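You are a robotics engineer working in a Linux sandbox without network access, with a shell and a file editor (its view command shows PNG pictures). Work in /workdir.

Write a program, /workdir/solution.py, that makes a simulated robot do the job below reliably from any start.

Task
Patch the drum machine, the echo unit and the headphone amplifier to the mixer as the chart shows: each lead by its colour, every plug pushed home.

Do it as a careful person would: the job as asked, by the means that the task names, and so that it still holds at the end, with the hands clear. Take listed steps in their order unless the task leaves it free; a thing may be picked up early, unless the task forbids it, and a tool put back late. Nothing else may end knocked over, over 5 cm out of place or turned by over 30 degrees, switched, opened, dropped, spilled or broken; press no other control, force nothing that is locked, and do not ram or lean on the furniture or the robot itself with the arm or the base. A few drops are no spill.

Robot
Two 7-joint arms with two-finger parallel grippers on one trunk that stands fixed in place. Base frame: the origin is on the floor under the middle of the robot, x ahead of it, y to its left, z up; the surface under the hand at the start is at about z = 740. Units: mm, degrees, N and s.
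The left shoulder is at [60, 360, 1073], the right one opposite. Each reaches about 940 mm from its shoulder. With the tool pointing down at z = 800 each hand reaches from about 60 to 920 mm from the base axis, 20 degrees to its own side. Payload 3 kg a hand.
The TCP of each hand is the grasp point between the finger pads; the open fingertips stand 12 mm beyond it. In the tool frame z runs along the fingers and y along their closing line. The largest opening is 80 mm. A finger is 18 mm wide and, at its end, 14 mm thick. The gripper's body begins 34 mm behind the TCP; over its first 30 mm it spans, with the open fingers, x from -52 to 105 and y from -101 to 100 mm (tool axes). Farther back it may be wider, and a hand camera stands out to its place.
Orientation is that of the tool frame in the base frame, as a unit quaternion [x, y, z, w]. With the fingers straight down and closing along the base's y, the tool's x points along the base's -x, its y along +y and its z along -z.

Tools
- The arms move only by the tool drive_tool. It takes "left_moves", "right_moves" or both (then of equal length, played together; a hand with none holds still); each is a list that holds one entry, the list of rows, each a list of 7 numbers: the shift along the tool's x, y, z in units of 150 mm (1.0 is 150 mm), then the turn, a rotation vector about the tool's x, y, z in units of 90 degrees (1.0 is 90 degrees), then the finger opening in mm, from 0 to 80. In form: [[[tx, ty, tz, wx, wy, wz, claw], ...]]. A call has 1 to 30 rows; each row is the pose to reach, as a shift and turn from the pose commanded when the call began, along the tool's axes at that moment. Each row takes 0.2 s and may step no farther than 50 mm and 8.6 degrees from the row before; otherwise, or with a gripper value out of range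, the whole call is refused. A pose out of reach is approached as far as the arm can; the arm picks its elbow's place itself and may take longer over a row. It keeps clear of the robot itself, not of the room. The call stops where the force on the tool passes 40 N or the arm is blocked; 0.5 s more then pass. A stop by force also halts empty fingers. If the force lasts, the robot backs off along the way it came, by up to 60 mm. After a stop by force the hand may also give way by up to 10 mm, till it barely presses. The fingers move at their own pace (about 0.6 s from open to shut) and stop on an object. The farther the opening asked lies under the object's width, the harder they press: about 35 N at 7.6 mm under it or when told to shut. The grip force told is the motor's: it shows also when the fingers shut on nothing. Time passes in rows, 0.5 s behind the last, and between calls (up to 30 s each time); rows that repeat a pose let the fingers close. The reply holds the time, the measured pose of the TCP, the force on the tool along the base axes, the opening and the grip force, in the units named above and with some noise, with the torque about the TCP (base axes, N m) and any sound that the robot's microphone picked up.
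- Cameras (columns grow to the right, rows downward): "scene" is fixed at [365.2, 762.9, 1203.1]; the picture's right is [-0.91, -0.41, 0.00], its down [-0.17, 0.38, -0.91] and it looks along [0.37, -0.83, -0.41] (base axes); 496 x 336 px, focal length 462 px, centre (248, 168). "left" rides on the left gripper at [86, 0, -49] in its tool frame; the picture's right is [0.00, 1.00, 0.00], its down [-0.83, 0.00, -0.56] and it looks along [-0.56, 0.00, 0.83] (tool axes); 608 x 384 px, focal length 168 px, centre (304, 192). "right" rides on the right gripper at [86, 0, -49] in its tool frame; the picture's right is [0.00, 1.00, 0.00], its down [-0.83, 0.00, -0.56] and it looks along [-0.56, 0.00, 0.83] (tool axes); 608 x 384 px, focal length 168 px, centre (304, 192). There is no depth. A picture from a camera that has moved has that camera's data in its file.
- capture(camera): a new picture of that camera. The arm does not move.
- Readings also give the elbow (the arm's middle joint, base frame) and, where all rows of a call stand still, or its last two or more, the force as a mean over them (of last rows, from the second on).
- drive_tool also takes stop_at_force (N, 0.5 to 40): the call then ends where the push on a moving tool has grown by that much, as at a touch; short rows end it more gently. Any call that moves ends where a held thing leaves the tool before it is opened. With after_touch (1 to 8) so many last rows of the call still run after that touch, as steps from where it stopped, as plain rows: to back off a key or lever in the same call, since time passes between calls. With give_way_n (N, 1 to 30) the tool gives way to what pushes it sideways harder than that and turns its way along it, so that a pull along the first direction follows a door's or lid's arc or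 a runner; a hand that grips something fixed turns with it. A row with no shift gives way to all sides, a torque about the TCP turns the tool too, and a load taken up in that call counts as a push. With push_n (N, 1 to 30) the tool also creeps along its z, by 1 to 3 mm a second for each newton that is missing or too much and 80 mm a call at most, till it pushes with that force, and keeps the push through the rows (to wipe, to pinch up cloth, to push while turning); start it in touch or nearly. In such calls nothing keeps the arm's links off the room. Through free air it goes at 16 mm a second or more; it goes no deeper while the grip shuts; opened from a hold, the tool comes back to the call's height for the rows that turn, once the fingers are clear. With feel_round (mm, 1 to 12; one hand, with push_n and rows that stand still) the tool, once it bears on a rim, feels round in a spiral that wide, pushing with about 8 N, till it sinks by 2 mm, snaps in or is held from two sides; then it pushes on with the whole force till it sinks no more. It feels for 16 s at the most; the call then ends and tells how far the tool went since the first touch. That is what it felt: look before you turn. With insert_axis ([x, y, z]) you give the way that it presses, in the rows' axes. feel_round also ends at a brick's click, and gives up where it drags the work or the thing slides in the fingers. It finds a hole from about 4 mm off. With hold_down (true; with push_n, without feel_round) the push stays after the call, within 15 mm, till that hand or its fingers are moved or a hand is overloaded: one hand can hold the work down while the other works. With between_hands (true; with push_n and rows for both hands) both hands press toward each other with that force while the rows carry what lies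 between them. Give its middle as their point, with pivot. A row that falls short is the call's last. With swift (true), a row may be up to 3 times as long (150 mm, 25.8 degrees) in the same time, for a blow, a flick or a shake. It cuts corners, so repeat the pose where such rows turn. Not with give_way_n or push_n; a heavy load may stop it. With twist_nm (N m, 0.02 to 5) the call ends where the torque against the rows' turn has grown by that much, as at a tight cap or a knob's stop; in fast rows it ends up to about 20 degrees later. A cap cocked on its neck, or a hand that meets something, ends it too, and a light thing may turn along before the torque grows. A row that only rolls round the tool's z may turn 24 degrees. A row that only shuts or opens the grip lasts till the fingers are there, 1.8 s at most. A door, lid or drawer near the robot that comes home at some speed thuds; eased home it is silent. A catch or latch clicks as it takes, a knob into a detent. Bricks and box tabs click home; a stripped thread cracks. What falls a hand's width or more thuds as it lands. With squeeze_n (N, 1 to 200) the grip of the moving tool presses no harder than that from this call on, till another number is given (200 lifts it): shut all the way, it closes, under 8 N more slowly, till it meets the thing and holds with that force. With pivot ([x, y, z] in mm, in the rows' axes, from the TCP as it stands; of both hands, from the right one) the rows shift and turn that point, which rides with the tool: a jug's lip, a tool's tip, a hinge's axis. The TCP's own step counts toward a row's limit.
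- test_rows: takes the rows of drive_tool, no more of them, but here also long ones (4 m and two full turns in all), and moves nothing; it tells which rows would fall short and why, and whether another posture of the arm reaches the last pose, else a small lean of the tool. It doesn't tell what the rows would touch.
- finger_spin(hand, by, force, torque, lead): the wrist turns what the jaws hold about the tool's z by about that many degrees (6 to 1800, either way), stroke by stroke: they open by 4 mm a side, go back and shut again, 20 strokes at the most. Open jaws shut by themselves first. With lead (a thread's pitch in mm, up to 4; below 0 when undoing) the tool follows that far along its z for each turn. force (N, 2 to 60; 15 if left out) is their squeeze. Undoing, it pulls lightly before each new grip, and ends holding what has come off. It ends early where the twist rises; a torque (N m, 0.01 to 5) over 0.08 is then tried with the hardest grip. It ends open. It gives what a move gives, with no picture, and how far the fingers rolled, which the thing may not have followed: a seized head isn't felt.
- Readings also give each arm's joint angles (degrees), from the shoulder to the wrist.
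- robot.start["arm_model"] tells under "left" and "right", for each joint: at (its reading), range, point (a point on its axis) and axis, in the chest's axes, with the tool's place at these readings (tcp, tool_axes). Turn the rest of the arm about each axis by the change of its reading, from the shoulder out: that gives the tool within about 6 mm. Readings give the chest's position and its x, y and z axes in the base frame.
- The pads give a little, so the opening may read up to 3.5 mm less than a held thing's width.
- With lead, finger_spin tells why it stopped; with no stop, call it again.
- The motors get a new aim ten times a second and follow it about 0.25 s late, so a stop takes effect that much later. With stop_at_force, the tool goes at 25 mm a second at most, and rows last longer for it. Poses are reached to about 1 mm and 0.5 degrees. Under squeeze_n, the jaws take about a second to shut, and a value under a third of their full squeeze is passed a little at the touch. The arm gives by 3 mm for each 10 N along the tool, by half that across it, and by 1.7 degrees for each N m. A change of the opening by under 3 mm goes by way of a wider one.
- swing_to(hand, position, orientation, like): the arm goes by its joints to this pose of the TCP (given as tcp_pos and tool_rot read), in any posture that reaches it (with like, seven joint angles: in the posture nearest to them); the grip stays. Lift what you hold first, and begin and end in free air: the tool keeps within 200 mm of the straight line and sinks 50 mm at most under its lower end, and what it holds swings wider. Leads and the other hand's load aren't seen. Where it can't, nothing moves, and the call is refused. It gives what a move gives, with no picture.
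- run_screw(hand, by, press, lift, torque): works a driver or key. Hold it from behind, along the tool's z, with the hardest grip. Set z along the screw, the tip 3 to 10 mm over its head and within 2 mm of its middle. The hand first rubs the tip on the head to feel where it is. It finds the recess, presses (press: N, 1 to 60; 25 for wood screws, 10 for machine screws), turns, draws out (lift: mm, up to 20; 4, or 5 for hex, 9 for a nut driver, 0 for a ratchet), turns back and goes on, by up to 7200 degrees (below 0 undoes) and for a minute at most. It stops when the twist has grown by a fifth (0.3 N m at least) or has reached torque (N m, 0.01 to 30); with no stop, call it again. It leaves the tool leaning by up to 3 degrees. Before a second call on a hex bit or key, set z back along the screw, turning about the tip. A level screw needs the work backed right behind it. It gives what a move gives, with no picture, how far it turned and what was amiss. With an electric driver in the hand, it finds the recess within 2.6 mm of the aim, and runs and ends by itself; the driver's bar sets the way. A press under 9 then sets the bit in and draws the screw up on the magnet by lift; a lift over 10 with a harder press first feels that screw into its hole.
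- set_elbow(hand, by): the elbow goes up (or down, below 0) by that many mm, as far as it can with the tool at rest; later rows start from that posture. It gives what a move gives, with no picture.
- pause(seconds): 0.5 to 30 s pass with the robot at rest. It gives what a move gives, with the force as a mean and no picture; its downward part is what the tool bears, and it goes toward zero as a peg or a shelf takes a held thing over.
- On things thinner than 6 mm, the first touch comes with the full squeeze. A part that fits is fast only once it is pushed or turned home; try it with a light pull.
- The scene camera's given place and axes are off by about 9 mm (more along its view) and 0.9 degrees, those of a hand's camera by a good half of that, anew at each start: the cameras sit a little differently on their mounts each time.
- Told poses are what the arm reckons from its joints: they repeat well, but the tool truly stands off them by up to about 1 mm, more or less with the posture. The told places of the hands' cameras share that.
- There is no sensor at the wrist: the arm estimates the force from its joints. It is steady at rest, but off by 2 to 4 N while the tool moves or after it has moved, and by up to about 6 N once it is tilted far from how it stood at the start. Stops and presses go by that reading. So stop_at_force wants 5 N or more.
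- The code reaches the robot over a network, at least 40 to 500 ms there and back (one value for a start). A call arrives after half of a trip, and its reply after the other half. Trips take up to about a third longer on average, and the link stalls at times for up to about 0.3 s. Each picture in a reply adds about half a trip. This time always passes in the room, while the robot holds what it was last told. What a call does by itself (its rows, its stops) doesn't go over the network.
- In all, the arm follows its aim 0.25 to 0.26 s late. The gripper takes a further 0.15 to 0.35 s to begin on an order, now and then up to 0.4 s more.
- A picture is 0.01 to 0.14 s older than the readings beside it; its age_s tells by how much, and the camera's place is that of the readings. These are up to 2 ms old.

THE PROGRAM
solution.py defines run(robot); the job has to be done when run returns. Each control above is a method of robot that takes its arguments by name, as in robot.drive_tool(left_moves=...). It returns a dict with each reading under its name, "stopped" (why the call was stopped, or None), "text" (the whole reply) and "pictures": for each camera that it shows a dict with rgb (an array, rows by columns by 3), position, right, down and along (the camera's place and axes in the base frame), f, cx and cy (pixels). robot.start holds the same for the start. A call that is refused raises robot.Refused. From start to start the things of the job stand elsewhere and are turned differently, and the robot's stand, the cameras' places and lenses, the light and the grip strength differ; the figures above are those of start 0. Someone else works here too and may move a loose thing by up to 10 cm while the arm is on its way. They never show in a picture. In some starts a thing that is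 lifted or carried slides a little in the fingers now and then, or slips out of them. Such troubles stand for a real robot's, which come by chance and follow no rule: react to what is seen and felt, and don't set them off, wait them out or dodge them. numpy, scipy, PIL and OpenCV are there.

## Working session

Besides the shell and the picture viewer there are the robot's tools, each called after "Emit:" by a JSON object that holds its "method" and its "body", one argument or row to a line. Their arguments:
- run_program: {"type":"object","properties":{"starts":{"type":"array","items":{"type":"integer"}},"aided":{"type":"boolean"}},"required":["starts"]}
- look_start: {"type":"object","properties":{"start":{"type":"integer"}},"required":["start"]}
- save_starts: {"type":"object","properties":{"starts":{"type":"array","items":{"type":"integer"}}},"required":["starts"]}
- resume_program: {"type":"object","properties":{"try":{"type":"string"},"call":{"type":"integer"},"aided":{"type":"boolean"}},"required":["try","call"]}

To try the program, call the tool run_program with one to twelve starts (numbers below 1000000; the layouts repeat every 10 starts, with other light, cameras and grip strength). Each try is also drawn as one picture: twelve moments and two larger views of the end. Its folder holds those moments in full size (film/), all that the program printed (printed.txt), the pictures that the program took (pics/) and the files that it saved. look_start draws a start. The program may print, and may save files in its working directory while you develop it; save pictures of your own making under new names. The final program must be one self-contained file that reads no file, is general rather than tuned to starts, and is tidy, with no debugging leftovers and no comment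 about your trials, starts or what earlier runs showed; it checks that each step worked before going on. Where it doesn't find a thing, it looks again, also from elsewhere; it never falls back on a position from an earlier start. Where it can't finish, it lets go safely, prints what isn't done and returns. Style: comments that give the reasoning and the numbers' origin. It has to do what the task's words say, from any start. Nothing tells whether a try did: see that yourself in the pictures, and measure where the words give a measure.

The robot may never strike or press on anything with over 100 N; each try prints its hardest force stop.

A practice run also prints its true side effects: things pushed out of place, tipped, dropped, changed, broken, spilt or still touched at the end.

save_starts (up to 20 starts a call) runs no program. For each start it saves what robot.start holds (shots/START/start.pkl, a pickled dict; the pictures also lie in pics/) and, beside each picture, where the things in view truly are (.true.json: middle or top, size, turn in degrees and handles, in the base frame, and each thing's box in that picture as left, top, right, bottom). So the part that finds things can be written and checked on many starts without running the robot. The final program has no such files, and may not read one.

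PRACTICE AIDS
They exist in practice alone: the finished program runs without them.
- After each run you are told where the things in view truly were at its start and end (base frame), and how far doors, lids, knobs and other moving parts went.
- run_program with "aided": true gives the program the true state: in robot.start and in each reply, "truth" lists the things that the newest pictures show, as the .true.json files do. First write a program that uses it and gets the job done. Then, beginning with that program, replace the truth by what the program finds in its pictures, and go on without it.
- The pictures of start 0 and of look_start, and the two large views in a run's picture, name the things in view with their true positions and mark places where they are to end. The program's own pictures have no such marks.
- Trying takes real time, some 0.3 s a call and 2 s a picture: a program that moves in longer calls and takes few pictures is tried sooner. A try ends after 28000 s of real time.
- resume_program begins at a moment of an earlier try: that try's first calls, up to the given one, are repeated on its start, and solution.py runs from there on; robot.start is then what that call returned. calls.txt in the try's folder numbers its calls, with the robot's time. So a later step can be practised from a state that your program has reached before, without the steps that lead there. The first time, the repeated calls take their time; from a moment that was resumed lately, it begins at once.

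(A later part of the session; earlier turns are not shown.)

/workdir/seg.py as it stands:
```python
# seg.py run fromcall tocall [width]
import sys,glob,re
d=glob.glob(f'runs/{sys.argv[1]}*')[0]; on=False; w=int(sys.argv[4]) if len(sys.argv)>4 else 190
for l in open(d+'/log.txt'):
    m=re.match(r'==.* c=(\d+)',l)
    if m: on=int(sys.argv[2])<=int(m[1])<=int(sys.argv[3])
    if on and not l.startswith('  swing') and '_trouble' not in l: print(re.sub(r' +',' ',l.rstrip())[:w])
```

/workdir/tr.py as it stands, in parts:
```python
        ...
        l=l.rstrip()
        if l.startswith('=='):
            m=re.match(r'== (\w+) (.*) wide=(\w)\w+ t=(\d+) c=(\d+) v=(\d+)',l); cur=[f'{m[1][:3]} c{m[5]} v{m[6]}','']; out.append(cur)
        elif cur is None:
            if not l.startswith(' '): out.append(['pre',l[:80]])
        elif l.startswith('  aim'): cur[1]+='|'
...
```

```bash
cd /workdir; cat src/g_job.py
```

```text
# ---------------------------------------------------------------- the job

# The chart, back row of jacks first: the hand leans over the front row to reach it.
PATCH = {
    "yellow": (("drum machine", "HAT"), ("mixer", "CH 3")),
    "red": (("drum machine", "KICK"), ("mixer", "CH 1")),
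    "green": (("drum machine", "TOM"), ("mixer", "CH 4")),
    "orange": (("drum machine", "SNARE"), ("mixer", "CH 2")),
    "blue": (("echo unit", "IN"), ("mixer", "SEND")),
    "purple": (("echo unit", "OUT"), ("mixer", "RETURN")),
    "pink": (("headphone amp", "LEFT"), ("mixer", "LEFT")),
    "black": (("headphone amp", "RIGHT"), ("mixer", "RIGHT")),
}

# Poses (x, y, z, yaw, pitch, roll) for the left and the right hand that show the desk from many sides.
SURVEY = [
    ((680, 260, 900, 0, 15, 0), (680, -240, 900, 0, 15, 0)),
    ((690, 90, 900, 0, 15, 0), (690, -420, 900, 0, 15, 0)),
    ((790, 240, 900, 0, 0, 0), (790, -260, 900, 0, 0, 0)),
    ((720, 150, 880, -80, 10, 0), (720, -330, 880, 80, 10, 0)),
    ((700, 230, 920, 60, 10, -15), (700, -300, 920, -60, 10, 15)),
    ((640, 150, 860, 0, -15, 0), (640, -300, 860, 0, -15, 0)),
    ((740, 30, 930, 0, 0, 0), (740, -450, 930, 0, 0, 0)),
    ((740, 350, 930, 0, 0, 0), (740, -130, 930, 0, 0, 0)),
]
CRUISE = DESK + 240.0  # over the loops of plugged leads
LEAN = 22.0            # of the hand as it plugs in: the cable passes the palm, the camera clears the knobs
HOLD = 20.0            # from the barrel's face back to the TCP: the fingertips end 5.5 mm over the panel
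TIP_UP = 12.0          # of a plug that is handed over
LEAD = 338.0           # from barrel to barrel
HANDING = -102.0       # where a handed plug's pin points, for the left hand: across the desk, a little to the front


def from_behind(axis, camera):
    """Tool axes that hold a plug as for plugging in, with the camera to the given side of it."""
    camera = unit(camera - axis * (camera @ axis))
    return np.column_stack([camera, np.cross(axis, camera), axis]) @ turn([0, 1, 0], -LEAN)


def across(axis, toward):
    """Tool axes that pinch a pin from the side, slanting 10 degrees to its barrel, with the camera on the pin's side."""
    toward = unit(toward - axis * (toward @ axis))
    return np.column_stack([axis, np.cross(toward, axis), toward]) @ turn([0, 1, 0], -10)


def on_barrel(width):
    """The pads give a little: the 12 mm barrel reads 11, a pin or a cable 2.5."""
    return 9.3 < width < 12.8


class Job:
    def __init__(self, robot):
        self.arms = Arms(robot)
        self.room = None
        self.missed = {colour: [] for colour in PATCH}        # colour: places where a grasp has failed
        self.offsets = dict.fromkeys(HANDS, np.zeros(3))      # hand: TCP from the hole when the pin is in it

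    # ------------------------------------------------------------ getting about

    def route(self, hand, tcp, axes, height=CRUISE):
        """Up, across and down."""
        here, now = self.arms.pose(hand)
        corners = [within_reach(hand, [*here[:2], max(here[2], height)], now),
                   within_reach(hand, [*tcp[:2], max(tcp[2], height)], axes)]
        return corners + [(np.array(tcp, float), axes)]

    def travel(self, hand, tcp, axes, height=CRUISE):
        self.arms.follow({hand: self.route(hand, tcp, axes, height)})

    def park(self, *hands):
        """Out to the side. The elbow creeps round from move to move, and is put back on top here."""
        places = {hand: np.array([690.0, 520 * SIDE[hand], 1030.0]) for hand in hands}
        self.arms.follow({hand: self.route(hand, places[hand], tool(0)) for hand in hands})
        for hand in hands:
            if abs(self.arms.joints(hand)[2]) > 10:
                self.arms.swing(hand, places[hand], tool(0), like=[-14, 20, 0, 105, 0, 55, -14])

    # ------------------------------------------------------------ looking

    def survey(self, shift):
        views = []
        for poses in SURVEY:
            self.arms.follow({hand: [within_reach(hand, np.add(p[:3], shift), tool(*p[3:]))]
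                              for hand, p in zip(HANDS, poses)})
            views += [self.arms.look(hand) for hand in HANDS]
        boxes = find_boxes(views[:4] + views[10:])
        if len(boxes) < len(PANELS):
            raise Trouble("not all four boxes were found")
        self.arms.mounts, self.arms.whites, boxes = calibrate(views, boxes)
        for view in views:
            view.white = self.arms.whites[view.hand]
        chart = find_chart([views[i] for i in (2, 3, 4, 5, 12, 15)], boxes)
        if chart is None:
            raise Trouble("the chart was not found")
        self.room = Room(boxes, chart, find_desk_edge([views[i] for i in (0, 1, 2, 3, 10, 11)], boxes))

    def scan(self, hand, places):
        """Look down at the desk from these places of the TCP."""
        views = []
        self.arms.opening[hand] = 80.0
        for place in places:
            self.travel(hand, *within_reach(hand, place, tool(0)), place[2] if views else CRUISE)
            views.append(self.arms.look(hand))
        return views

    def loose_plugs(self, views, colour, low, high):
        """Without the plugs that are in, the chart's print, and dark things beyond the desk or a lead's length."""
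        room = self.room

        def possible(points):
            fine = (room.chart.distance(points) > 8) & room.on_desk(points, 10)
            for key, plugged in room.plugged.items():
                gap = np.linalg.norm(points - room.jack(key) - BARREL * UP, axis=-1)
                fine &= (gap > 22) & ((gap < LEAD - 30) | (plugged != colour))
            if colour == "black":
                # Shadows and the edges of dark casings pass for it.
                fine &= (np.min([box.distance(points) for box in room.boxes.values()], 0) > 14) & (points[..., 2] < LYING + 25)
            return fine
        return find_plugs(views, room.boxes, colour, low, high, possible)

    def search(self, hand, colour, jack, wide):
        """The loose plugs of a colour and the views that show them: first where the lead is likely to lie."""
        side, edge = SIDE[hand], self.room.edge
        places = [(790, jack[1] + side * out, DESK + 180) for out in (270, 160, 30, -110)]
        views, ys = self.scan(hand, places), [place[1] for place in places]
        plugs = self.loose_plugs(views, colour, (edge, min(ys) - 130, LYING), (980, max(ys) + 130, LYING + 20))
        if wide or not plugs:
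            ys = jack[1] + side * np.array([-200, -70, 60, 190, 320])
            views += self.scan(hand, [(660, y, CRUISE) for y in ys] + [(780, y, CRUISE) for y in ys[::-2]])
            for box in self.room.boxes.values():
                self.room.track(box, [v for v in views if np.linalg.norm(v.eye - box.middle) < 300])
            plugs = self.loose_plugs(views, colour, (edge, jack[1] - 450, LYING), (980, jack[1] + 450, DESK + 100))
        if not plugs:
            raise Trouble(f"no loose {colour} plug in sight")
        return plugs, views

    # ------------------------------------------------------------ a lead under a box

    def trapping_box(self, views, colour, plugs):
        """The box that stands on this lead, its side, and how far from its back the cable goes in; or None."""
        depths = np.arange(0.0, 90)
        for box, side in itertools.product(self.room.boxes.values(), (-1, 1)):
            # One plug lies beside the box, and its cable heads for it.
            if not any(box.distance(p.middle) < 170 and side * box.local(p.middle)[1] > box.half[1]
                       and box.local(p.middle)[0] < box.half[0] and side * p.axis[1] > 0 for p in plugs):
                continue
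            wall = np.array([[box.place(box.half[0] - d, side * (box.half[1] + out)) for d in depths] for out in (4, 6)])
            wall[..., 2] = DESK + 2
            shown = agreed(seen_in(views, self.room.boxes, colour, [colour_maps(v)[colour] for v in views], wall)).mean(0)
            # Short of the foot's middle, 12 mm in, a cable slides out by itself.
            if shown.max() - np.median(shown) > 0.3 and shown.argmax() > 8:
                return box, side, depths[shown.argmax()]
        return None

    def free_lead(self, box, side, depth):
        """One hand tips the box up by a plug that is home in it, while the other sweeps the cable out behind."""
        arms, hand = self.arms, "left" if side > 0 else "right"
        helper, ahead = OTHER[hand], heading(box.yaw)
        handles = [key for key in self.room.plugged if key[0] == box.name]
        if not handles:
            raise Trouble(f"the {box.name} stands on a lead and has no plug yet to lift it by")
        jack = self.room.jack(max(handles, key=lambda key: box.panel["jacks"][key[1]][0]))
        tips = box.place(box.half[0] - depth - 38, side * (box.half[1] + 20))
        stroke = [finger_pose(tips + way * ahead, tool(box.yaw - 90 * side, -25), DESK - 3) for way in (0, depth + 56)]
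        self.touch_down(hand, *stroke[0])
        axes, tcp = tool(box.yaw, -LEAN), jack + HOLD * UP
        arms.opening[helper] = 26.0
        self.travel(helper, tcp + 40 * UP - 45 * ahead, axes)
        arms.follow({helper: [(tcp + 8 * UP - 22 * ahead, axes), (tcp, axes)]}, step=8)
        try:
            if not on_barrel(arms.grip(helper, 0)):
                raise Trouble("the standing plug was missed")
            # The box tips 9 degrees on its front feet, 12 mm in from the edge. The plug has some
            # 8 degrees of play in its jack, so the hand rolls by more to bring the far corner up too.
            feet = box.place(12 - box.half[0], 0, DESK - box.middle[2])
            tip = turn(heading(box.yaw + 90), -9)
            roll = turn(ahead, 13 * side) @ tip
            arms.move(helper, feet + tip @ (jack - feet) + roll @ (HOLD * UP), roll @ axes, step=3)
            self.mark("lifted", *HANDS)
            self.sweep(hand, stroke)
            self.mark("shifted", hand)
        finally:
            if self.holds(helper):
                arms.move(helper, tcp + 2 * UP, axes, step=3)
                arms.feel(helper, -14 * UP, 14)
        self.let_go(helper)
        self.park(helper)
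        self.lift_off(hand, ahead)
        self.mark("back", hand)

    # ------------------------------------------------------------ taking a plug from the desk

    def touch_down(self, hand, tcp, axes):
        self.arms.opening[hand] = 0.0
        self.travel(hand, *within_reach(hand, tcp - 24 * axes[:, 2], axes))
        self.arms.feel(hand, tcp - self.arms.pose(hand)[0], 6, step=1.5)

    def sweep(self, hand, poses):
        """From a touch of the desk along the poses, 1.2 mm over it: the rubber pads stick where they rub."""
        arms = self.arms
        rise = (arms.pose(hand)[0][2] - poses[0][0][2] + 1.2) * UP
        arms.move(hand, poses[0][0] + rise, poses[0][1])
        for tcp, axes in poses[1:]:
            for _ in range(4):
                if not arms.drive({hand: arms.path(hand, [(tcp + rise, axes)], 5)[:30]}, stop_at_force=12)["stopped"]:
                    break
                self.mark("rubbed", hand)
                arms.move(hand, arms.pose(hand)[0] + 1.5 * UP)
                rise += 0.8 * UP

    def lift_off(self, hand, stroke):
        tcp, axes = self.arms.pose(hand)
        self.arms.follow({hand: [within_reach(hand, tcp - 4 * unit(stroke) + up * UP, axes) for up in (10, 60)]}, step=14)

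    def rake(self, hand, poses):
        self.touch_down(hand, *poses[0])
        self.sweep(hand, poses)
        self.mark("raked", hand)
        self.lift_off(hand, poses[-1][0] - poses[0][0])

    def other_plugs(self, views, colour, near, reach):
        return [plug for other in PATCH if other != colour and self.open_ends(other) for plug in
                self.loose_plugs(views, other, [*near[:2] - reach, LYING], [*near[:2] + reach, LYING + 5])]

    def take(self, hand, colour, grasp, grips, clutter, overhead):
        """Look at the plug from close by too, grip its barrel and lift it a little; returns the grasp as it was made."""
        arms = self.arms
        self.missed[colour].append(grasp.plug.middle)
        arms.opening[hand] = grasp.opening
        self.travel(hand, *within_reach(hand, grasp.tcp - 105 * grasp.axes[:, 2], grasp.axes))
        views = [arms.look(hand)]
        arms.move(hand, *within_reach(hand, grasp.tcp - 42 * grasp.axes[:, 2], grasp.axes))
        views.append(arms.look(hand))
        low, high = grasp.plug.middle - [18, 18, 10], grasp.plug.middle + [18, 18, 10]
        plugs = self.loose_plugs(views + overhead, colour, np.maximum(low, [0, -np.inf, LYING]), high)
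        if not plugs:
            raise Trouble(f"the {colour} plug is not where it seemed from afar")
        # Fingertips that stay 4.7 mm up pass over another lead's cable, and still have the barrel's flank.
        spares = (4.7, 1.5) if grips is square_grips and crowded(views, self.room.boxes, colour, plugs[0]) else (1.5,)
        plan = next(filter(None, (choose_grasp(self.room, hand, plugs[0], grips, clutter, spare) for spare in spares)), None)
        self.mark("note", "spares", spares, plugs[0].middle, plugs[0].score, plan and (plan[0], plan[1].tcp, plan[1].opening))
        if not plan:
            raise Trouble(f"the {colour} plug lies less handily than it seemed from afar")
        grasp = plan[1]
        others = self.other_plugs(views + overhead, colour, plugs[0].middle, np.array([70, 110]))
        start = run_up(self.room, hand, grasp, others)
        self.mark("note", "run up", np.linalg.norm(start - grasp.tcp), *[o.middle - plugs[0].middle for o in others])
        arms.opening[hand] = grasp.opening
        if arms.misses(hand, arms.pose(hand)[0], grasp.axes):
            # A new turn of the hand is made clear of the boxes.
            self.travel(hand, *within_reach(hand, start - 105 * grasp.axes[:, 2], grasp.axes), DESK + 130)
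        arms.move(hand, *within_reach(hand, start - 42 * grasp.axes[:, 2], grasp.axes))
        arms.move(hand, start - 14 * grasp.axes[:, 2], grasp.axes, step=12)
        # Sliding in from beyond the pin, a finger shoves a plug that lies too close out of the way.
        for goal in (start, grasp.tcp) if np.any(start != grasp.tcp) else (start,):
            arms.feel(hand, goal - arms.pose(hand)[0], 12)
            if np.linalg.norm(arms.pose(hand)[0] - goal) > 5:
                raise Trouble(f"the fingers met something beside the {colour} plug")
        if len(spares) > 1:
            arms.settle(hand, grasp.tcp, grasp.axes)
        width = arms.grip(hand, 0)
        self.mark("note", "width", width)
        if not (on_barrel(width) if grips is square_grips else self.holds(hand)):
            arms.grip(hand, grasp.opening)
            raise Trouble(f"the fingers did not shut on the {colour} barrel alone")
        self.mark("taken", hand)
        self.missed[colour] = []
        tcp, axes = arms.pose(hand)
        grasp.held.middle += (grasp.tcp - tcp) @ axes * [1, 0, 1]
        arms.move(hand, tcp + 20 * UP, step=10)
< truncated lines 273-422 >
...e other takes its lower plug by the pin; returns it in that hand's axes."""
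        arms, helper, side = self.arms, OTHER[hand], SIDE[hand]
        waiting = (np.array([590.0, -90 * side, DESK + 400]), tool(65 * side, -80))
        arms.follow({hand: [within_reach(hand, [700, 0, DESK + 640], arms.pose(hand)[1])], helper: [waiting]}, step=28)
        for attempt in range(3):
            if not on_barrel(arms.width(hand)):
                raise Trouble("the plug slipped out")
            try:
                # The cable bends down over 60 mm.
                plug = self.find_hanging(helper, colour, arms.pose(hand)[0] + [5, 60 * side, -298])
                axes = across(plug.axis, heading(90 * side))
                # The pin lies 3 mm beyond the TCP, and a finger's flank 10 mm from its middle line at that slant.
                tcp = plug.at(BARREL + 10) - 3 * axes[:, 2]
                arms.opening[helper] = 36.0
                arms.follow({helper: [(tcp - 90 * axes[:, 2], axes), (tcp - 30 * axes[:, 2], axes)]})
                self.pinch(helper, tcp, axes, plug.axis)
                self.mark("caught", helper)
                tcp, axes = arms.pose(helper)
                arms.move(hand, tcp + [-20, 10 * side, 210], step=24)
                if not self.holds(helper):
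                    raise Trouble("the pin slipped out")
                return Plug((plug.middle - tcp) @ axes * [1, 0, 1], plug.axis @ axes * [1, 0, 1])
            except Trouble as trouble:
                print(f"{colour} lead: {trouble}")
                arms.grip(helper, 50)
                tcp, axes = arms.pose(helper)
                arms.follow({helper: [(tcp - 70 * axes[:, 2], axes), waiting],
                             hand: [within_reach(hand, [680, 20 * side * attempt, DESK + 655], arms.pose(hand)[1])]}, step=20)
        raise Trouble(f"the lower {colour} plug was not caught")

    def carry(self, hand, key):
        """Bring both ends to the jack, never more than 260 mm apart: one hand pin down, the other beside it."""
        arms, helper, side = self.arms, OTHER[hand], SIDE[hand]
        jack, axes = self.room.jack(key), tool(self.room.boxes[key[0]].yaw, -LEAN)
        vise, waiting = arms.pose(helper)[0], tool(78 * side, -45)
        # The helper keeps farther from the robot, so that the cable stays behind the first hand.
        arms.follow({hand: [(vise + [-60, 70 * side, 140], axes)], helper: [(vise + [20, -70 * side, 10], waiting)]})
        self.mark("carried", hand, helper)
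        for height, helper_height in ((290, 260), (200, 185)):
            arms.follow({hand: [(jack + [-30, 0, height], axes)],
                         helper: [within_reach(helper, jack + [25, -205 * side, helper_height], waiting)]})
        self.mark("carried", hand, helper)

    def hand_back(self, hand, held, jack):
        """The helper brings the caught plug over its jack, and the first hand takes it."""
        arms, helper = self.arms, OTHER[hand]
        place, axes = within_reach(helper, jack + [20, 0, 185], arms.pose(helper)[1])
        # The plug's place is best known along the helper's closing line, so the first hand closes across that.
        axis = axes @ held.axis
        behind = from_behind(axis, -np.sign(axes[0, 1]) * axes[:, 1])
        arms.move(hand, place - 110 * axis + 60 * behind[:, 0], behind)
        arms.move(helper, place, axes)
        if not self.holds(helper):
            raise Trouble("the plug slipped out")
        tcp, axes = arms.pose(helper)
        self.retake(hand, Plug(tcp + axes @ held.middle, axis), behind)

    # ------------------------------------------------------------ plugging in

    def aim(self, hand, key):
        """Bring the plug over its jack, pin down, and find the hole; returns it and the tool's axes."""
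        arms, box = self.arms, self.room.boxes[key[0]]
        axes, hover = tool(box.yaw, -LEAN), self.room.jack(key) - 30 * heading(box.yaw)
        corners = [within_reach(hand, [*hover[:2], min(arms.pose(hand)[0][2], DESK + 225)], axes)]
        for height, yaw in ((50, 0), (100, 14), (100, -14)):
            corners.append(within_reach(hand, hover + (HOLD + PIN + height) * UP, tool(box.yaw + yaw, -LEAN)))
            arms.follow({hand: corners}, step=24)
            if not on_barrel(arms.width(hand)):
                raise Trouble("the plug slipped out")
            self.mark("hover", hand)
            self.room.track(box, [arms.look(hand)], lost=yaw != 0)
            axes, jack, corners = tool(box.yaw + yaw, -LEAN), self.room.jack(key), []
            arms.move(hand, jack + (HOLD + PIN + 22) * UP, axes, step=16)
            hole = centre_jack(arms.look(hand), jack, 9.0)
            if hole is not None:
                box.middle += hole - jack
                return hole, axes
        raise Trouble(f"{key[1]} of the {key[0]} is not in sight")

    def push_home(self, hand, hole, axes):
        """Lower the pin into the hole and push until the jack snaps, at about 10 N; False if it does not."""
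        arms = self.arms

        def short():
            return arms.pose(hand)[0][2] - hole[2] - HOLD

        def snapped(reply):
            self.mark("push", hand, reply=reply, hole=hole)
            return "snap" in str(reply.get("heard"))

        arms.settle(hand, hole + self.offsets[hand] + (HOLD + PIN + 9) * UP, axes, 0.4)
        home = snapped(arms.feel(hand, -(short() + 4) * UP, 8))
        if not home and short() > 5:
            down = list(map(float, -UP @ axes))
            home = snapped(arms.drive({hand: [arms.pose(hand)] * 2}, push_n=16, feel_round=6, insert_axis=down))
            if not home and short() > 7:
                return False
        home = snapped(arms.feel(hand, -(max(short(), 0) + 14) * UP, 16)) or home
        if not home:
            # The fingertips may have met the panel first: take the barrel higher up.
            arms.grip(hand, 18)
            arms.move(hand, arms.pose(hand)[0] + 6 * UP, step=4)
            return on_barrel(arms.grip(hand, 0)) and snapped(arms.feel(hand, -20 * UP, 22))
        # The two arms' small errors put each pin off the TCP in much the same way.
        self.offsets[hand] = (self.offsets[hand] + (arms.pose(hand)[0] - hole) * [1, 1, 0]) / 2
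        return True

    def let_go(self, hand):
        """Back off a standing plug toward the robot, where its cable is not, and rise."""
        arms = self.arms
        arms.grip(hand, 20)
        tcp, axes = arms.pose(hand)
        arms.move(hand, tcp - 30 * axes[:, 2], step=10)
        arms.follow({hand: [(tcp - 90 * axes[:, 2], axes), within_reach(hand, [tcp[0] - 35, tcp[1], CRUISE], tool(0))]})

    # ------------------------------------------------------------ lead by lead

    def near_hand(self, colour):
        outer, inner = PATCH[colour]
        return "left" if self.room.jack(outer)[1] > self.room.jack(inner)[1] else "right"

    def open_ends(self, colour):
        return [key for key in PATCH[colour] if key not in self.room.plugged]

    def anchor(self, colour):
        """The jack that holds the lead, or else the first one that it goes to."""
        return self.room.jack(min(PATCH[colour], key=lambda key: key not in self.room.plugged))

    def plug_one(self, colour, wide):
        """Put one more plug of this lead in, or clear the way for it."""
        room, hand, ends = self.room, self.near_hand(colour), self.open_ends(colour)
        side, tethered, anchor = SIDE[hand], len(ends) == 1, self.anchor(colour)
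        if abs(self.arms.joints(hand)[2]) > 40:
            self.park(hand)
        plugs, views = self.search(hand, colour, anchor, wide)
        trap = not tethered and self.trapping_box(views, colour, plugs)
        if trap:
            return self.free_lead(*trap)
        clutter = clutter_measure(views, room.boxes, colour)
        plans = [choose_grasp(room, hand, plug, square_grips, clutter) for plug in self.untried(colour, plugs)]
        plans = [(cost + 15 * (1 - grasp.plug.score), grasp) for cost, grasp in filter(None, plans)]
        self.mark("plans", plugs=plugs, plans=plans)
        # Under a patched lead the hand may hook it and drag its box along, so that is the last resort.
        in_the_open = [plan for plan in plans if not room.arched(plan[1].tcp)]
        if not in_the_open:
            self.missed[colour] = []
            if self.bring_in(colour, plugs, views, room):
                return None
        if not plans:
            raise Trouble("the plug lies where the hand cannot get at it")
        grasp = min(in_the_open or plans, key=lambda plan: plan[0])[1]
        held = self.take(hand, colour, grasp, square_grips, clutter, views).held
        # The cable stays behind the boxes until it hangs free.
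        x, y, z = self.arms.pose(hand)[0]
        x = max(x, room.back() + 45)
        if tethered:
            place = np.array([min(anchor[0] + 20, 710), np.clip(anchor[1], -300, 300), DESK + 290])
            self.regrip(hand, held, [(x, y, max(z, DESK + 120)), (x, (y + place[1]) / 2, DESK + 250)], place)
        else:
            self.regrip(hand, held, [(x, y, DESK + up) for up in (120, 370, 570)], np.array([640.0, 180 * side, DESK + 580]))
            # The outer end goes first. The other way round, the cable would curl under the second plug.
            caught = self.catch(hand, colour)
            self.carry(hand, ends[0])
            self.plug_in(hand, colour, ends[0])
            self.hand_back(hand, caught, room.jack(ends[1]))
        self.park(OTHER[hand])
        return self.plug_in(hand, colour, ends[-1])

    def plug_in(self, hand, colour, key):
        for _ in range(2):
            if self.push_home(hand, *self.aim(hand, key)):
                self.room.plugged[key] = colour
                self.let_go(hand)
                self.mark("left", hand)
                return
            self.arms.move(hand, self.arms.pose(hand)[0] + 60 * UP, step=10)
        raise Trouble(f"the {colour} plug did not go into {key[1]}")

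    def holds(self, hand):
        return self.arms.opening[hand] == 0 and self.arms.width(hand) > 1.2

    def lay_down(self, hand, colour):
        """Put the held lead on the desk, stretched out as far as it is free."""
        room, side, free = self.room, SIDE[hand], len(self.open_ends(colour)) == 2
        outer, inner = map(room.jack, PATCH[colour])
        if hand != self.near_hand(colour):
            # The helper reaches no farther than the mixer, and stays over its plugs.
            spots, axes = [(room.back() + 55, inner[1] + 40 * side, DESK + 120)], tool(-78 * side, -45)
        else:
            # A free lead is laid from front to back, beyond the ends of the others.
            lane = room.middle + 525 * side
            spots = [(660, lane, DESK + 300), (820, lane, DESK + 48)] if free else [(room.back() + 55, outer[1] + 170 * side, DESK + 48)]
            # The hand slants toward its shoulder, to reach that far.
            axes = tool(bearing(shoulder(hand) - spots[-1]), 20)
        spots = [within_reach(hand, spot, axes) for spot in spots]
        self.arms.skirt(hand, self.route(hand, *spots[0], DESK + 570 if free else CRUISE) + spots[1:])

    def recover(self, colour):
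        """Lay down whatever is held, and bring both hands clear."""
        arms = self.arms
        keeper = max((hand for hand in HANDS if self.holds(hand)), key=arms.width, default=None)
        for hand in sorted(HANDS, key=lambda hand: hand == keeper):
            for attempt in range(3):
                try:
                    if hand == keeper and attempt < 2 and self.holds(hand):
                        self.lay_down(hand, colour)
                    if arms.opening[hand] == 0:
                        arms.grip(hand, max(arms.width(hand) + 14, 24))
                    tcp, axes = arms.pose(hand)
                    arms.move(hand, *within_reach(hand, tcp - 70 * axes[:, 2] + 30 * attempt * UP, axes), step=14)
                    self.park(hand)
                    break
                except Trouble as trouble:
                    print(f"The {hand} hand was held up on its way clear: {trouble}")

    def inspect(self):
        """Look at all panels once more: a jack whose hole shows in two pictures has lost its plug."""
        for hand in HANDS:
            keys = [key for key, colour in self.room.plugged.items() if self.near_hand(colour) == hand]
            ys = [self.room.jack(key)[1] for key in keys]
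            views = self.scan(hand, [(660, y, CRUISE) for y in np.linspace(min(ys), max(ys), 4)]) if keys else []
            self.park(hand)
            for key in keys:
                if sum(centre_jack(view, self.room.jack(key), 5.0) is not None for view in views) > 1:
                    print(f"{key[1]} of the {key[0]} is open again")
                    del self.room.plugged[key]

    def patch_all(self, most_steps):
        """A lead that has failed three times waits for the others, which may be what is in its way.
        The lead whose jacks are in front of its own waits with it."""
        column = {colour: PANELS[box]["jacks"][label][1] for colour, (_, (box, label)) in PATCH.items()}
        setbacks, steps, wide, last = dict.fromkeys(column.values(), 0), dict.fromkeys(PATCH, 0), False, None
        while todo := [colour for colour in PATCH if self.open_ends(colour) and steps[colour] < most_steps]:
            colour = min(todo, key=lambda colour: setbacks[column[colour]] // 3)
            steps[colour] += 1
            try:
                if last and self.near_hand(last) != self.near_hand(colour):
                    self.park(self.near_hand(last))
                self.plug_one(colour, wide and colour == last)
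                wide = False
            except Trouble as trouble:
                print(f"{colour} lead: {trouble}")
                self.mark("trouble", *HANDS)
                self.recover(colour)
                setbacks[column[colour]] += 1
                wide = True
            last = colour


def run(robot):
    job = Job(robot)
    try:
        for shift in ((0, 0, 0), (-25, 45, 25), (-25, -45, 25)):
            try:
                job.survey(shift)
                break
            except Trouble as trouble:
                print(f"Looking over the desk: {trouble}")
        job.park(*HANDS)
        if job.room is None:
            print("Not done: the boxes were not found, so no lead is patched.")
            return
        job.make_ready()
        for most_steps in (9, 5):
            job.patch_all(most_steps)
            job.park(*HANDS)
            job.inspect()
            if not any(map(job.open_ends, PATCH)):
                print("All eight leads are patched.")
                return
    except Trouble as trouble:
        print(f"The arms were held up: {trouble}")
    for colour in PATCH:
        for box, label in job.open_ends(colour) if job.room else PATCH[colour]:
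            print(f"Not done: the {colour} lead is not in {label} of the {box}.")
```

```bash
cd /workdir; sed -n 268,425p src/g_job.py
```

```text
        self.mark("taken", hand)
        self.missed[colour] = []
        tcp, axes = arms.pose(hand)
        grasp.held.middle += (grasp.tcp - tcp) @ axes * [1, 0, 1]
        arms.move(hand, tcp + 20 * UP, step=10)
        return grasp

    def untried(self, colour, plugs):
        return [p for p in plugs if all(np.linalg.norm(p.middle - place) > 12 for place in self.missed[colour])]

    def bring_in(self, colour, plugs, views, later):
        """Move a lead that lies awkwardly, by either plug and with either hand; False if there is no way to."""
        arms, room, taker = self.arms, self.room, self.near_hand(colour)
        plugs = sorted((p for p in plugs[:2] if not room.arched(p.middle)), key=lambda p: -SIDE[taker] * p.middle[1])
        clutter, free = clutter_measure(views, room.boxes, colour), len(self.open_ends(colour)) == 2
        for plug, hand in itertools.product(self.untried(colour, plugs), (taker, OTHER[taker])):
            plan = choose_grasp(room, hand, plug, askew_grips, clutter)
            others = plan and self.other_plugs(views, colour, plug.middle, np.array([180, 230]))
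            way = plan and free and choose_place(room, later, hand, taker, plan[1], plug.axis, others, clutter)
            self.mark("note", "bring", hand, plug.middle, plan and (round(plan[0], 1), plan[1].angles), way and way[-1][0])
            if way or plan and hand == taker:
                break
        else:
            stroke = choose_stroke(room, taker, plugs)
            if stroke:
                self.missed[colour] = []
                self.rake(taker, stroke)
            return bool(stroke)
        if hand != taker:
            self.park(taker)
        grasp = self.take(hand, colour, plan[1], askew_grips, clutter, views)
        # Held across its corners, the barrel has kept its direction.
        axis = grasp.axes @ grasp.held.axis if arms.width(hand) < 15 else grasp.plug.axis
        way = free and choose_place(room, later, hand, taker, grasp, axis, others, clutter)
        if way:
            tcp, axes = way[-1]
            self.mark("note", "place", tcp, lean_and_yaw(hand, axes, 0))
            arms.follow({hand: way + [(tcp - 5 * UP, axes)]}, step=12)
            self.mark("placed", hand)
            arms.grip(hand, grasp.opening + 6)
            arms.move(hand, *within_reach(hand, tcp - 45 * axes[:, 2], axes), step=14)
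        if not way or hand != taker:
            self.recover(colour)
        return True

    def make_ready(self):
        """While no lead hangs in the way, bring in those that would be hard to get at when their turn comes."""
        room = self.room
        for hand in HANDS:
            ys, views, plugged = room.middle + SIDE[hand] * np.arange(500, 0, -120), None, {}
            for colour, keys in PATCH.items():
                for _ in range(4 * (self.near_hand(colour) == hand)):
                    try:
                        seen, views = views or self.scan(hand, [(790, y, DESK + 180) for y in ys]), None
                        plugs = self.loose_plugs(seen, colour, (room.edge, ys.min() - 130, LYING), (980, ys.max() + 130, LYING + 20))
                        self.mark("ready", colour=colour, plugs=plugs)
                        later = room.with_plugs(plugged)
                        if (any(handy(later, hand, plug, 5, 6.5) for plug in plugs) or self.trapping_box(seen, colour, plugs)
                                or not self.bring_in(colour, plugs, seen, later)):
                            views = seen
                            break
                    except Trouble as trouble:
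                        print(f"{colour} lead: {trouble}")
                        self.mark("trouble", *HANDS)
                        self.recover(colour)
                plugged.update(dict.fromkeys(keys, colour))
            self.park(hand)
        self.missed = {colour: [] for colour in PATCH}

    # ------------------------------------------------------------ turning it in the hand

    def retake(self, hand, plug, axes):
        """Take the barrel from behind, as for plugging in, while the other hand holds the pin."""
        arms, helper = self.arms, OTHER[hand]
        tcp = plug.at(BARREL - HOLD)
        arms.opening[hand] = 28.0
        arms.move(hand, *within_reach(hand, tcp + 40 * axes[:, 0] - 35 * axes[:, 2], axes))
        self.mark("behind", hand, helper)
        arms.move(hand, tcp, axes, step=10)
        arms.settle(hand, tcp, axes)
        if not on_barrel(arms.grip(hand, 0)):
            arms.grip(hand, 28)
            raise Trouble("the plug was not taken from the other hand")
        arms.grip(helper, 30)
        self.mark("retaken", hand, helper)
        tcp, axes = arms.pose(helper)
        arms.move(helper, tcp - 50 * axes[:, 2], step=20)
        arms.move(helper, tcp - 150 * axes[:, 2])

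    def regrip(self, hand, held, rise, place):
        """A plug from the desk lies across the fingers. The other hand holds its pin while this one
        comes again from behind. The pin is turned a quarter in between, so that each hand's closing
        centres it in one direction."""
        arms, helper, side = self.arms, OTHER[hand], SIDE[hand]
        yaw = HANDING * side
        plug = Plug(place, -tool(yaw, 90 - TIP_UP)[:, 2])
        slant = np.degrees(np.arctan2(held.axis[0], held.axis[2]))
        # The helper's camera keeps to the side where the first hand's camera is not.
        if slant < 0:
            showing, holding = tool(yaw, -90 - TIP_UP - slant), tool(yaw, 90 - TIP_UP)
        else:
            showing, holding = tool(yaw + 180, 90 + TIP_UP - slant), tool(yaw + 180, TIP_UP - 90)
        turned, behind = tool(yaw, 90 - TIP_UP) @ turn(UP, -90 * side), from_behind(plug.axis, UP)
        shown = place - showing @ held.middle
        arms.skirt(hand, [within_reach(hand, p, arms.pose(hand)[1]) for p in rise] + [(shown, showing)])
        if not on_barrel(arms.width(hand)):
            raise Trouble("the plug slipped out")
        arms.opening[helper] = 30.0
        arms.follow({helper: [(plug.at(150), holding), (plug.at(80), holding)]})
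        plug.middle = arms.pose(hand)[0] + arms.pose(hand)[1] @ held.middle
        self.mark("shown", hand, helper)
        gap = self.pinch(helper, plug.at(BARREL + 12), holding, plug.axis)
        arms.grip(hand, 40)
        self.mark("vise", hand, helper)
        vise, clear = arms.pose(helper)[0], plug.at(-95) + 110 * UP
        arms.follow({hand: [within_reach(hand, *pose) for pose in (
            (shown - 45 * showing[:, 2], showing), (clear, showing), (clear, behind))]})
        arms.move(helper, vise, turned)
        self.retake(hand, Plug(arms.pose(helper)[0] - (BARREL + 12 + gap) * plug.axis, plug.axis), behind)

    def pinch(self, hand, tcp, axes, axis):
        """Shut on a pin; at tcp the fingers would touch the barrel's face. Returns their likely gap to it."""
        arms, opening = self.arms, self.arms.opening[hand]
        # If the fingers shut on the barrel's edge, the plug sticks out farther than thought.
        for gap in (2.5, 6.0, 10.0):
            arms.move(hand, tcp + gap * axis, axes, step=14)
            arms.settle(hand, tcp + gap * axis, axes)
            if 1.2 < arms.grip(hand, 0) < 6:
                return max(gap - 2, 2.5)
            missed = arms.width(hand) <= 1.2
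            arms.grip(hand, opening)
            if missed:
                break
        raise Trouble("the second hand missed the pin")

    def find_hanging(self, hand, colour, near):
        """With the camera level with the plug and looking away from the robot, the plain wall is behind it."""
        arms, side, views = self.arms, -SIDE[hand], []
        arms.opening[hand] = 80.0
        for sight, yaw in ((20, 65), (56, 78)):
            axes = tool(side * yaw, -80)
            tcp = near - 135 * heading(side * sight) + 5 * UP - axes @ CAMERA
            arms.move(hand, tcp, axes)
            if not views:
                # The swing of the hanging lead dies down to a third each second or so.
                arms.call("pause", seconds=4.5)
            views.append(arms.look(hand))
        plugs = find_plugs(views, self.room.boxes, colour, near - 55, near + 55, least=0.5)
        self.mark("plans", plugs=plugs, plans=[])
        if not plugs:
            raise Trouble(f"the hanging {colour} plug is not in sight")
        return plugs[0]

    def catch(self, hand, colour):
        """The lead hangs from one hand, and the other takes its lower plug by the pin; returns it in that hand's axes."""
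        arms, helper, side = self.arms, OTHER[hand], SIDE[hand]
        waiting = (np.array([590.0, -90 * side, DESK + 400]), tool(65 * side, -80))
        arms.follow({hand: [within_reach(hand, [700, 0, DESK + 640], arms.pose(hand)[1])], helper: [waiting]}, step=28)
```

```bash
cd /workdir; python - <<'E'
s=open('tr.py').read()
s=s.replace("if l.startswith('=='):","if l.startswith('== ready'): continue\n        if l.startswith('=='):")
s=s.replace("if not l.startswith(' '): out.append(['pre',l[:80]])","if not l.startswith(' '): out.append(['pre',l[:80]])")
open('tr.py','w').write(s)
E
python tr.py 026 | cut -c1-200
```

```text
026_start21 clean: 7 DONE
    red c159 v45  free_lead  <the right hand fell short of [650.  64. 846.]>
    red c179 v51  free_lead  <the right hand fell short of [651.  64. 846.]>
    red c216 v65  free_lead 
    ora c440 v103 |pSp| <CH 2 of the mixer is not in sight> lay_down 
    ora c911 v169 |pppp|  track mixer [ 33. 100.7 0. 0. ]   track mixer [ -33.6 -100.6 0. 0. ] pSp <All eight leads are patched.>
026_start22 clean: 5 NOT DONE
    red c137 v38 |  track drum machine [-2.6 3.7 0. 2.5] pSp|pSp
    blu c424 v74  <the fingers met something beside the blue plug>
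    blu c446 v82 
    pin c667 v120 |pSp|pp|pp <the pink plug did not go into LEFT> lay_down 
    pin c777 v136  <the pink plug is not where it seemed from afar>
    pin c812 v152 ! pop, thud 1532.3 855 <the second hand missed the pin> lay_down 
    pin c868 v168 ! thud 1571.1 877 <no loose pink plug in sight>
    pin c899 v182  <the plug lies where the hand cannot get at it>
    pin c931 v196  <the plug lies where the hand cannot get at it>
    pin c962 v210  <the plug lies where the hand cannot get at it>
    pin c994 v224  <the plug lies where the hand cannot get at it>
    pin c1025 v238  <the plug lies where the hand cannot get at it>
    bla c1057 v252 | <RIGHT of the headphone amp is not in sight>! thud 1956.6 1123 lay_down 
    bla c1134 v268 | <RIGHT of the headphone amp is not in sight>! thud 2133.9 1223 lay_down 
    bla c1234 v292 | <RIGHT of the headphone amp is not in sight> lay_down 
    bla c1330 v316 | <RIGHT of the headphone amp is not in sight>! thud 2468.9 1413 lay_down 
    bla c1424 v340 | <RIGHT of the headphone amp is not in sight>! thud 2637.9 1511 lay_down 
    bla c1522 v364 | <RIGHT of the headphone amp is not in sight>! thud 2813.1 1607 lay_down 
    bla c1618 v388  <the black plug is not where it seemed from afar>
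    bla c1654 v404  <the hanging black plug is not in sight> <the hanging black plug is not in sight> <the hanging black plug is not in sight> <the lower black plug was not caught> lay_down 
    bla c1743 v426  <the hanging black plug is not in sight> <the hanging black plug is not in sight> <the hanging black plug is not in sight> <the lower black plug was not caught> lay_down 
    pin c1851 v456  <the pink plug lies less handily than it seemed from afar>
    pin c1872 v464  <the plug lies where the hand cannot get at it>
    pin c1903 v478  <the plug lies where the hand cannot get at it>
    pin c1935 v492  <the plug lies where the hand cannot get at it>
    pin c1966 v506  <the plug lies where the hand cannot get at it>
    bla c1998 v520 | <RIGHT of the headphone amp is not in sight>! thud 3583.7 2065 lay_down 
    bla c2076 v536 | <RIGHT of the headphone amp is not in sight> lay_down 
    bla c2176 v560 | <RIGHT of the headphone amp is not in sight>! thud 3927.2 2260 lay_down 
    bla c2271 v584  <the left hand fell short of [ 763.  -40. 1078.]>| <RIGHT of the headphone amp is not in sight>! thud 4116.9 2369 lay_down 
    bla c2380 v610 | <RIGHT of the headphone amp is not in sight>! thud 4285.4 2463 lay_down  <the pink lead is not in LEFT of the mixer.> <the black lead is not in RIGHT of the headphone amp.> <the b
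026_start23 clean: 7 DONE
    red c159 v45 |  track drum machine [-3. 2.3 -0. 2. ] pS|pSp
026_start27 clean: 8 DONE
026_start28 clean: 7 DONE
    pin c615 v105  plough40 |pSp|pSp
026_start29 clean: 8 DONE
026_start30 clean: 5 NOT DONE
    red c162 v45  free_lead  <the right hand fell short of [656.  77. 846.]>
    red c183 v51  free_lead 
    blu c497 v101  plough20 |pSp|pSp
    pur c593 v113 |pSp <stopped in row 6 (left hand): the held thing left the tool; the comman>! thud 1227.8 666
    pur c672 v125  <the fingers met something beside the purple plug>
    pur c710 v141   track mixer [ 76.4 -54.5 0. 6.2]  <the plug lies where the hand cannot get at it>
    bla c833 v167  <the black plug is not where it seemed from afar>
    bla c853 v175  <the black plug is not where it seemed from afar>
    bla c888 v191  <the black plug is not where it seemed from afar>
    pur c924 v207  <the plug lies where the hand cannot get at it>
    pur c939 v213  <the plug lies where the hand cannot get at it>
    pur c971 v227  <the plug lies where the hand cannot get at it>
    bla c1002 v241  <the black plug is not where it seemed from afar>
    bla c1022 v249  <the black plug is not where it seemed from afar>
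    bla c1057 v265  <the black plug is not where it seemed from afar>
    pur c1093 v281  <the plug lies where the hand cannot get at it>
    pur c1108 v287  <the plug lies where the hand cannot get at it>
    pur c1140 v301  <the plug lies where the hand cannot get at it>
    bla c1171 v315  <the black plug is not where it seemed from afar>
    bla c1191 v323  <the black plug is not where it seemed from afar>
    bla c1226 v339  <the black plug is not where it seemed from afar>
    pur c1281 v363  <the plug lies where the hand cannot get at it>
    pur c1296 v369  <the plug lies where the hand cannot get at it>
    pur c1328 v383  <the plug lies where the hand cannot get at it>
    bla c1359 v397  <the black plug is not where it seemed from afar>
    bla c1379 v405  <the black plug is not where it seemed from afar>
    bla c1414 v421  <the black plug is not where it seemed from afar>
    pur c1450 v437  <the plug lies where the hand cannot get at it>
    pur c1465 v443  <the plug lies where the hand cannot get at it>
    bla c1497 v457  <the black plug is not where it seemed from afar>
    bla c1516 v465  <the black plug is not where it seemed from afar> <the purple lead is not in RETURN of the mixer.> <the black lead is not in RIGHT of the headphone amp.> <the black lead is not in 
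026_start34 clean: 5 NOT DONE
    yel c70 v33 ! thud, thud, thud, thud |pSp|pSp
    gre c257 v57  <no loose green plug in sight>
    gre c289 v71  <no loose green plug in sight>
    gre c320 v85  <no loose green plug in sight>
    pur c540 v123 |pppS|pSp
    gre c818 v159  <no loose green plug in sight>
    gre c849 v173  <no loose green plug in sight>
    gre c881 v187  <no loose green plug in sight>
    gre c912 v201  <no loose green plug in sight>
    gre c944 v215  <no loose green plug in sight>
    gre c975 v229  <no loose green plug in sight>
    gre c1026 v251  <no loose green plug in sight>
    gre c1057 v265  <no loose green plug in sight>
    gre c1089 v279  <no loose green plug in sight>
    gre c1120 v293  <no loose green plug in sight>
    gre c1152 v307  <no loose green plug in sight> <the green lead is not in TOM of the drum machine.> <the green lead is not in CH 4 of the mixer.>
026_start35 clean: 7 NOT DONE
    bla c730 v124 |pS <stopped in row 6 (left hand): the held thing left the tool; the comman>! thud 1547.4 806
    bla c812 v136  <no loose black plug in sight>
    bla c843 v150  <no loose black plug in sight>
    bla c875 v164  <no loose black plug in sight>
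    bla c906 v178  <no loose black plug in sight>
    bla c938 v192  <no loose black plug in sight>
    bla c969 v206  <no loose black plug in sight>
    bla c1001 v220  <no loose black plug in sight>
    bla c1032 v234  <no loose black plug in sight>
    bla c1083 v256  <no loose black plug in sight>
    bla c1114 v270  <no loose black plug in sight>
    bla c1146 v284  <no loose black plug in sight>
    bla c1177 v298  <no loose black plug in sight>
    bla c1209 v312  <no loose black plug in sight> <the black lead is not in RIGHT of the mixer.>
```

```bash
cd /workdir; python seg.py 026_start22 667 812 200; cat t24.py
```

```text
== pink LEFT wide=False t=1179 c=667 v=120
 plugs [ 837.9 -495.1 746. ] b-89 z0.00 s0.95; [ 820.6 -166.9 751.5] b94 z-0.02 s0.72; plans 0.8 [ 837.9 -495.1 753.5] [ 0. -0. 0. -89.]; 5.6 [ 820.6 -166.9 754.5] [ 0. -0. 0. 86.]; t=1189 c=675
 note spares (1.5,) [ 834.6 -492.6 750.7] 0.9546513094044135 (np.float64(1.0899290233963636e-06), array([ 834.6, -492.6, 753.7]), 22.0)
 note run up 0.0 [42.3 76.7 -4.7]
 note width 11.1
 plugs [ 726.1 -61.7 1082.8] b16 z-1.00 s0.97; plans t=1259 c=708
 aim right ('headphone amp', 'LEFT')
 push [-0.8 0.5 7. ] [1.8, 0.4, 0.4] stop t=1288 c=728
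 push [-4.4 3.6 1.4] [2.8, 0.3, -2.1] stop SNAP t=1297 c=729
 push [-4.1 3.4 1.3] [0.9, 0.2, 0.9] stop t=1299 c=730
 aim right ('mixer', 'LEFT')
 push [-2.7 1.5 13.9] [0.8, 0.6, 1.3] stop t=1332 c=752
 push [-4.5 -5.2 13.2] [6.6, -0.6, 7.7] t=1349 c=753
 aim right ('mixer', 'LEFT')
 push [-2.3 1.8 13.6] [-0.3, 1.5, 0.2] stop t=1359 c=763
 push [-8.1 -0.7 13.1] [3.9, -4.3, 8.7] t=1376 c=764
pink lead: the pink plug did not go into LEFT
 lay_down right pink
== pink LEFT wide=True t=1399 c=777 v=136
 plugs [ 711.4 -397.7 800.4] b117 z-0.99 s0.76; [ 729.3 -488.3 752.3] b-111 z-0.26 s0.73; plans 11.9 [ 710.7 -396.2 804.9] [-36. -18. 0. 117.]; 4.1 [ 729.1 -488.8 755.3] [ 9. -4. 0. -111.]; t=1429 c=8
pink lead: the pink plug is not where it seemed from afar
== pink LEFT wide=True t=1456 c=812 v=152
 plugs [ 711.5 -397.8 800.4] b112 z-0.99 s0.74; [ 729.9 -488.8 752.6] b-111 z-0.27 s0.74; plans 13.9 [ 711. -396.2 804.9] [-37. -16. 0. 118.]; t=1486 c=836
 note spares (4.7, 1.5) [ 711.4 -397.1 800.3] 0.7625031639529671 (np.float64(9.429094452382673), array([ 711.5, -395.5, 804.8]), 26.8)
 note run up 0.0
 note width 11.5
 ! pop, thud 1532.3 855
pink lead: the second hand missed the pin
 lay_down right pink
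exec(open('dev.py').read())
import sys
ims=[]
for a in sys.argv[3:]:
    r,n=a.split(':')
    if n.startswith('s'):
        f=glob.glob(glob.glob(f'runs/{r}*')[0]+f'/{n}*.png')[0]; im=cv2.resize(cv2.imread(f)[...,::-1],(608,384)).astype(np.float32)
    else: im=lv(r,f'v{int(n):03d}')[0].rgb.copy()
    cv2.putText(im,a,(2,12),0,0.45,(255,255,0),1); ims.append(im)
sheet(ims,int(sys.argv[1]),scale=float(sys.argv[2]))
```

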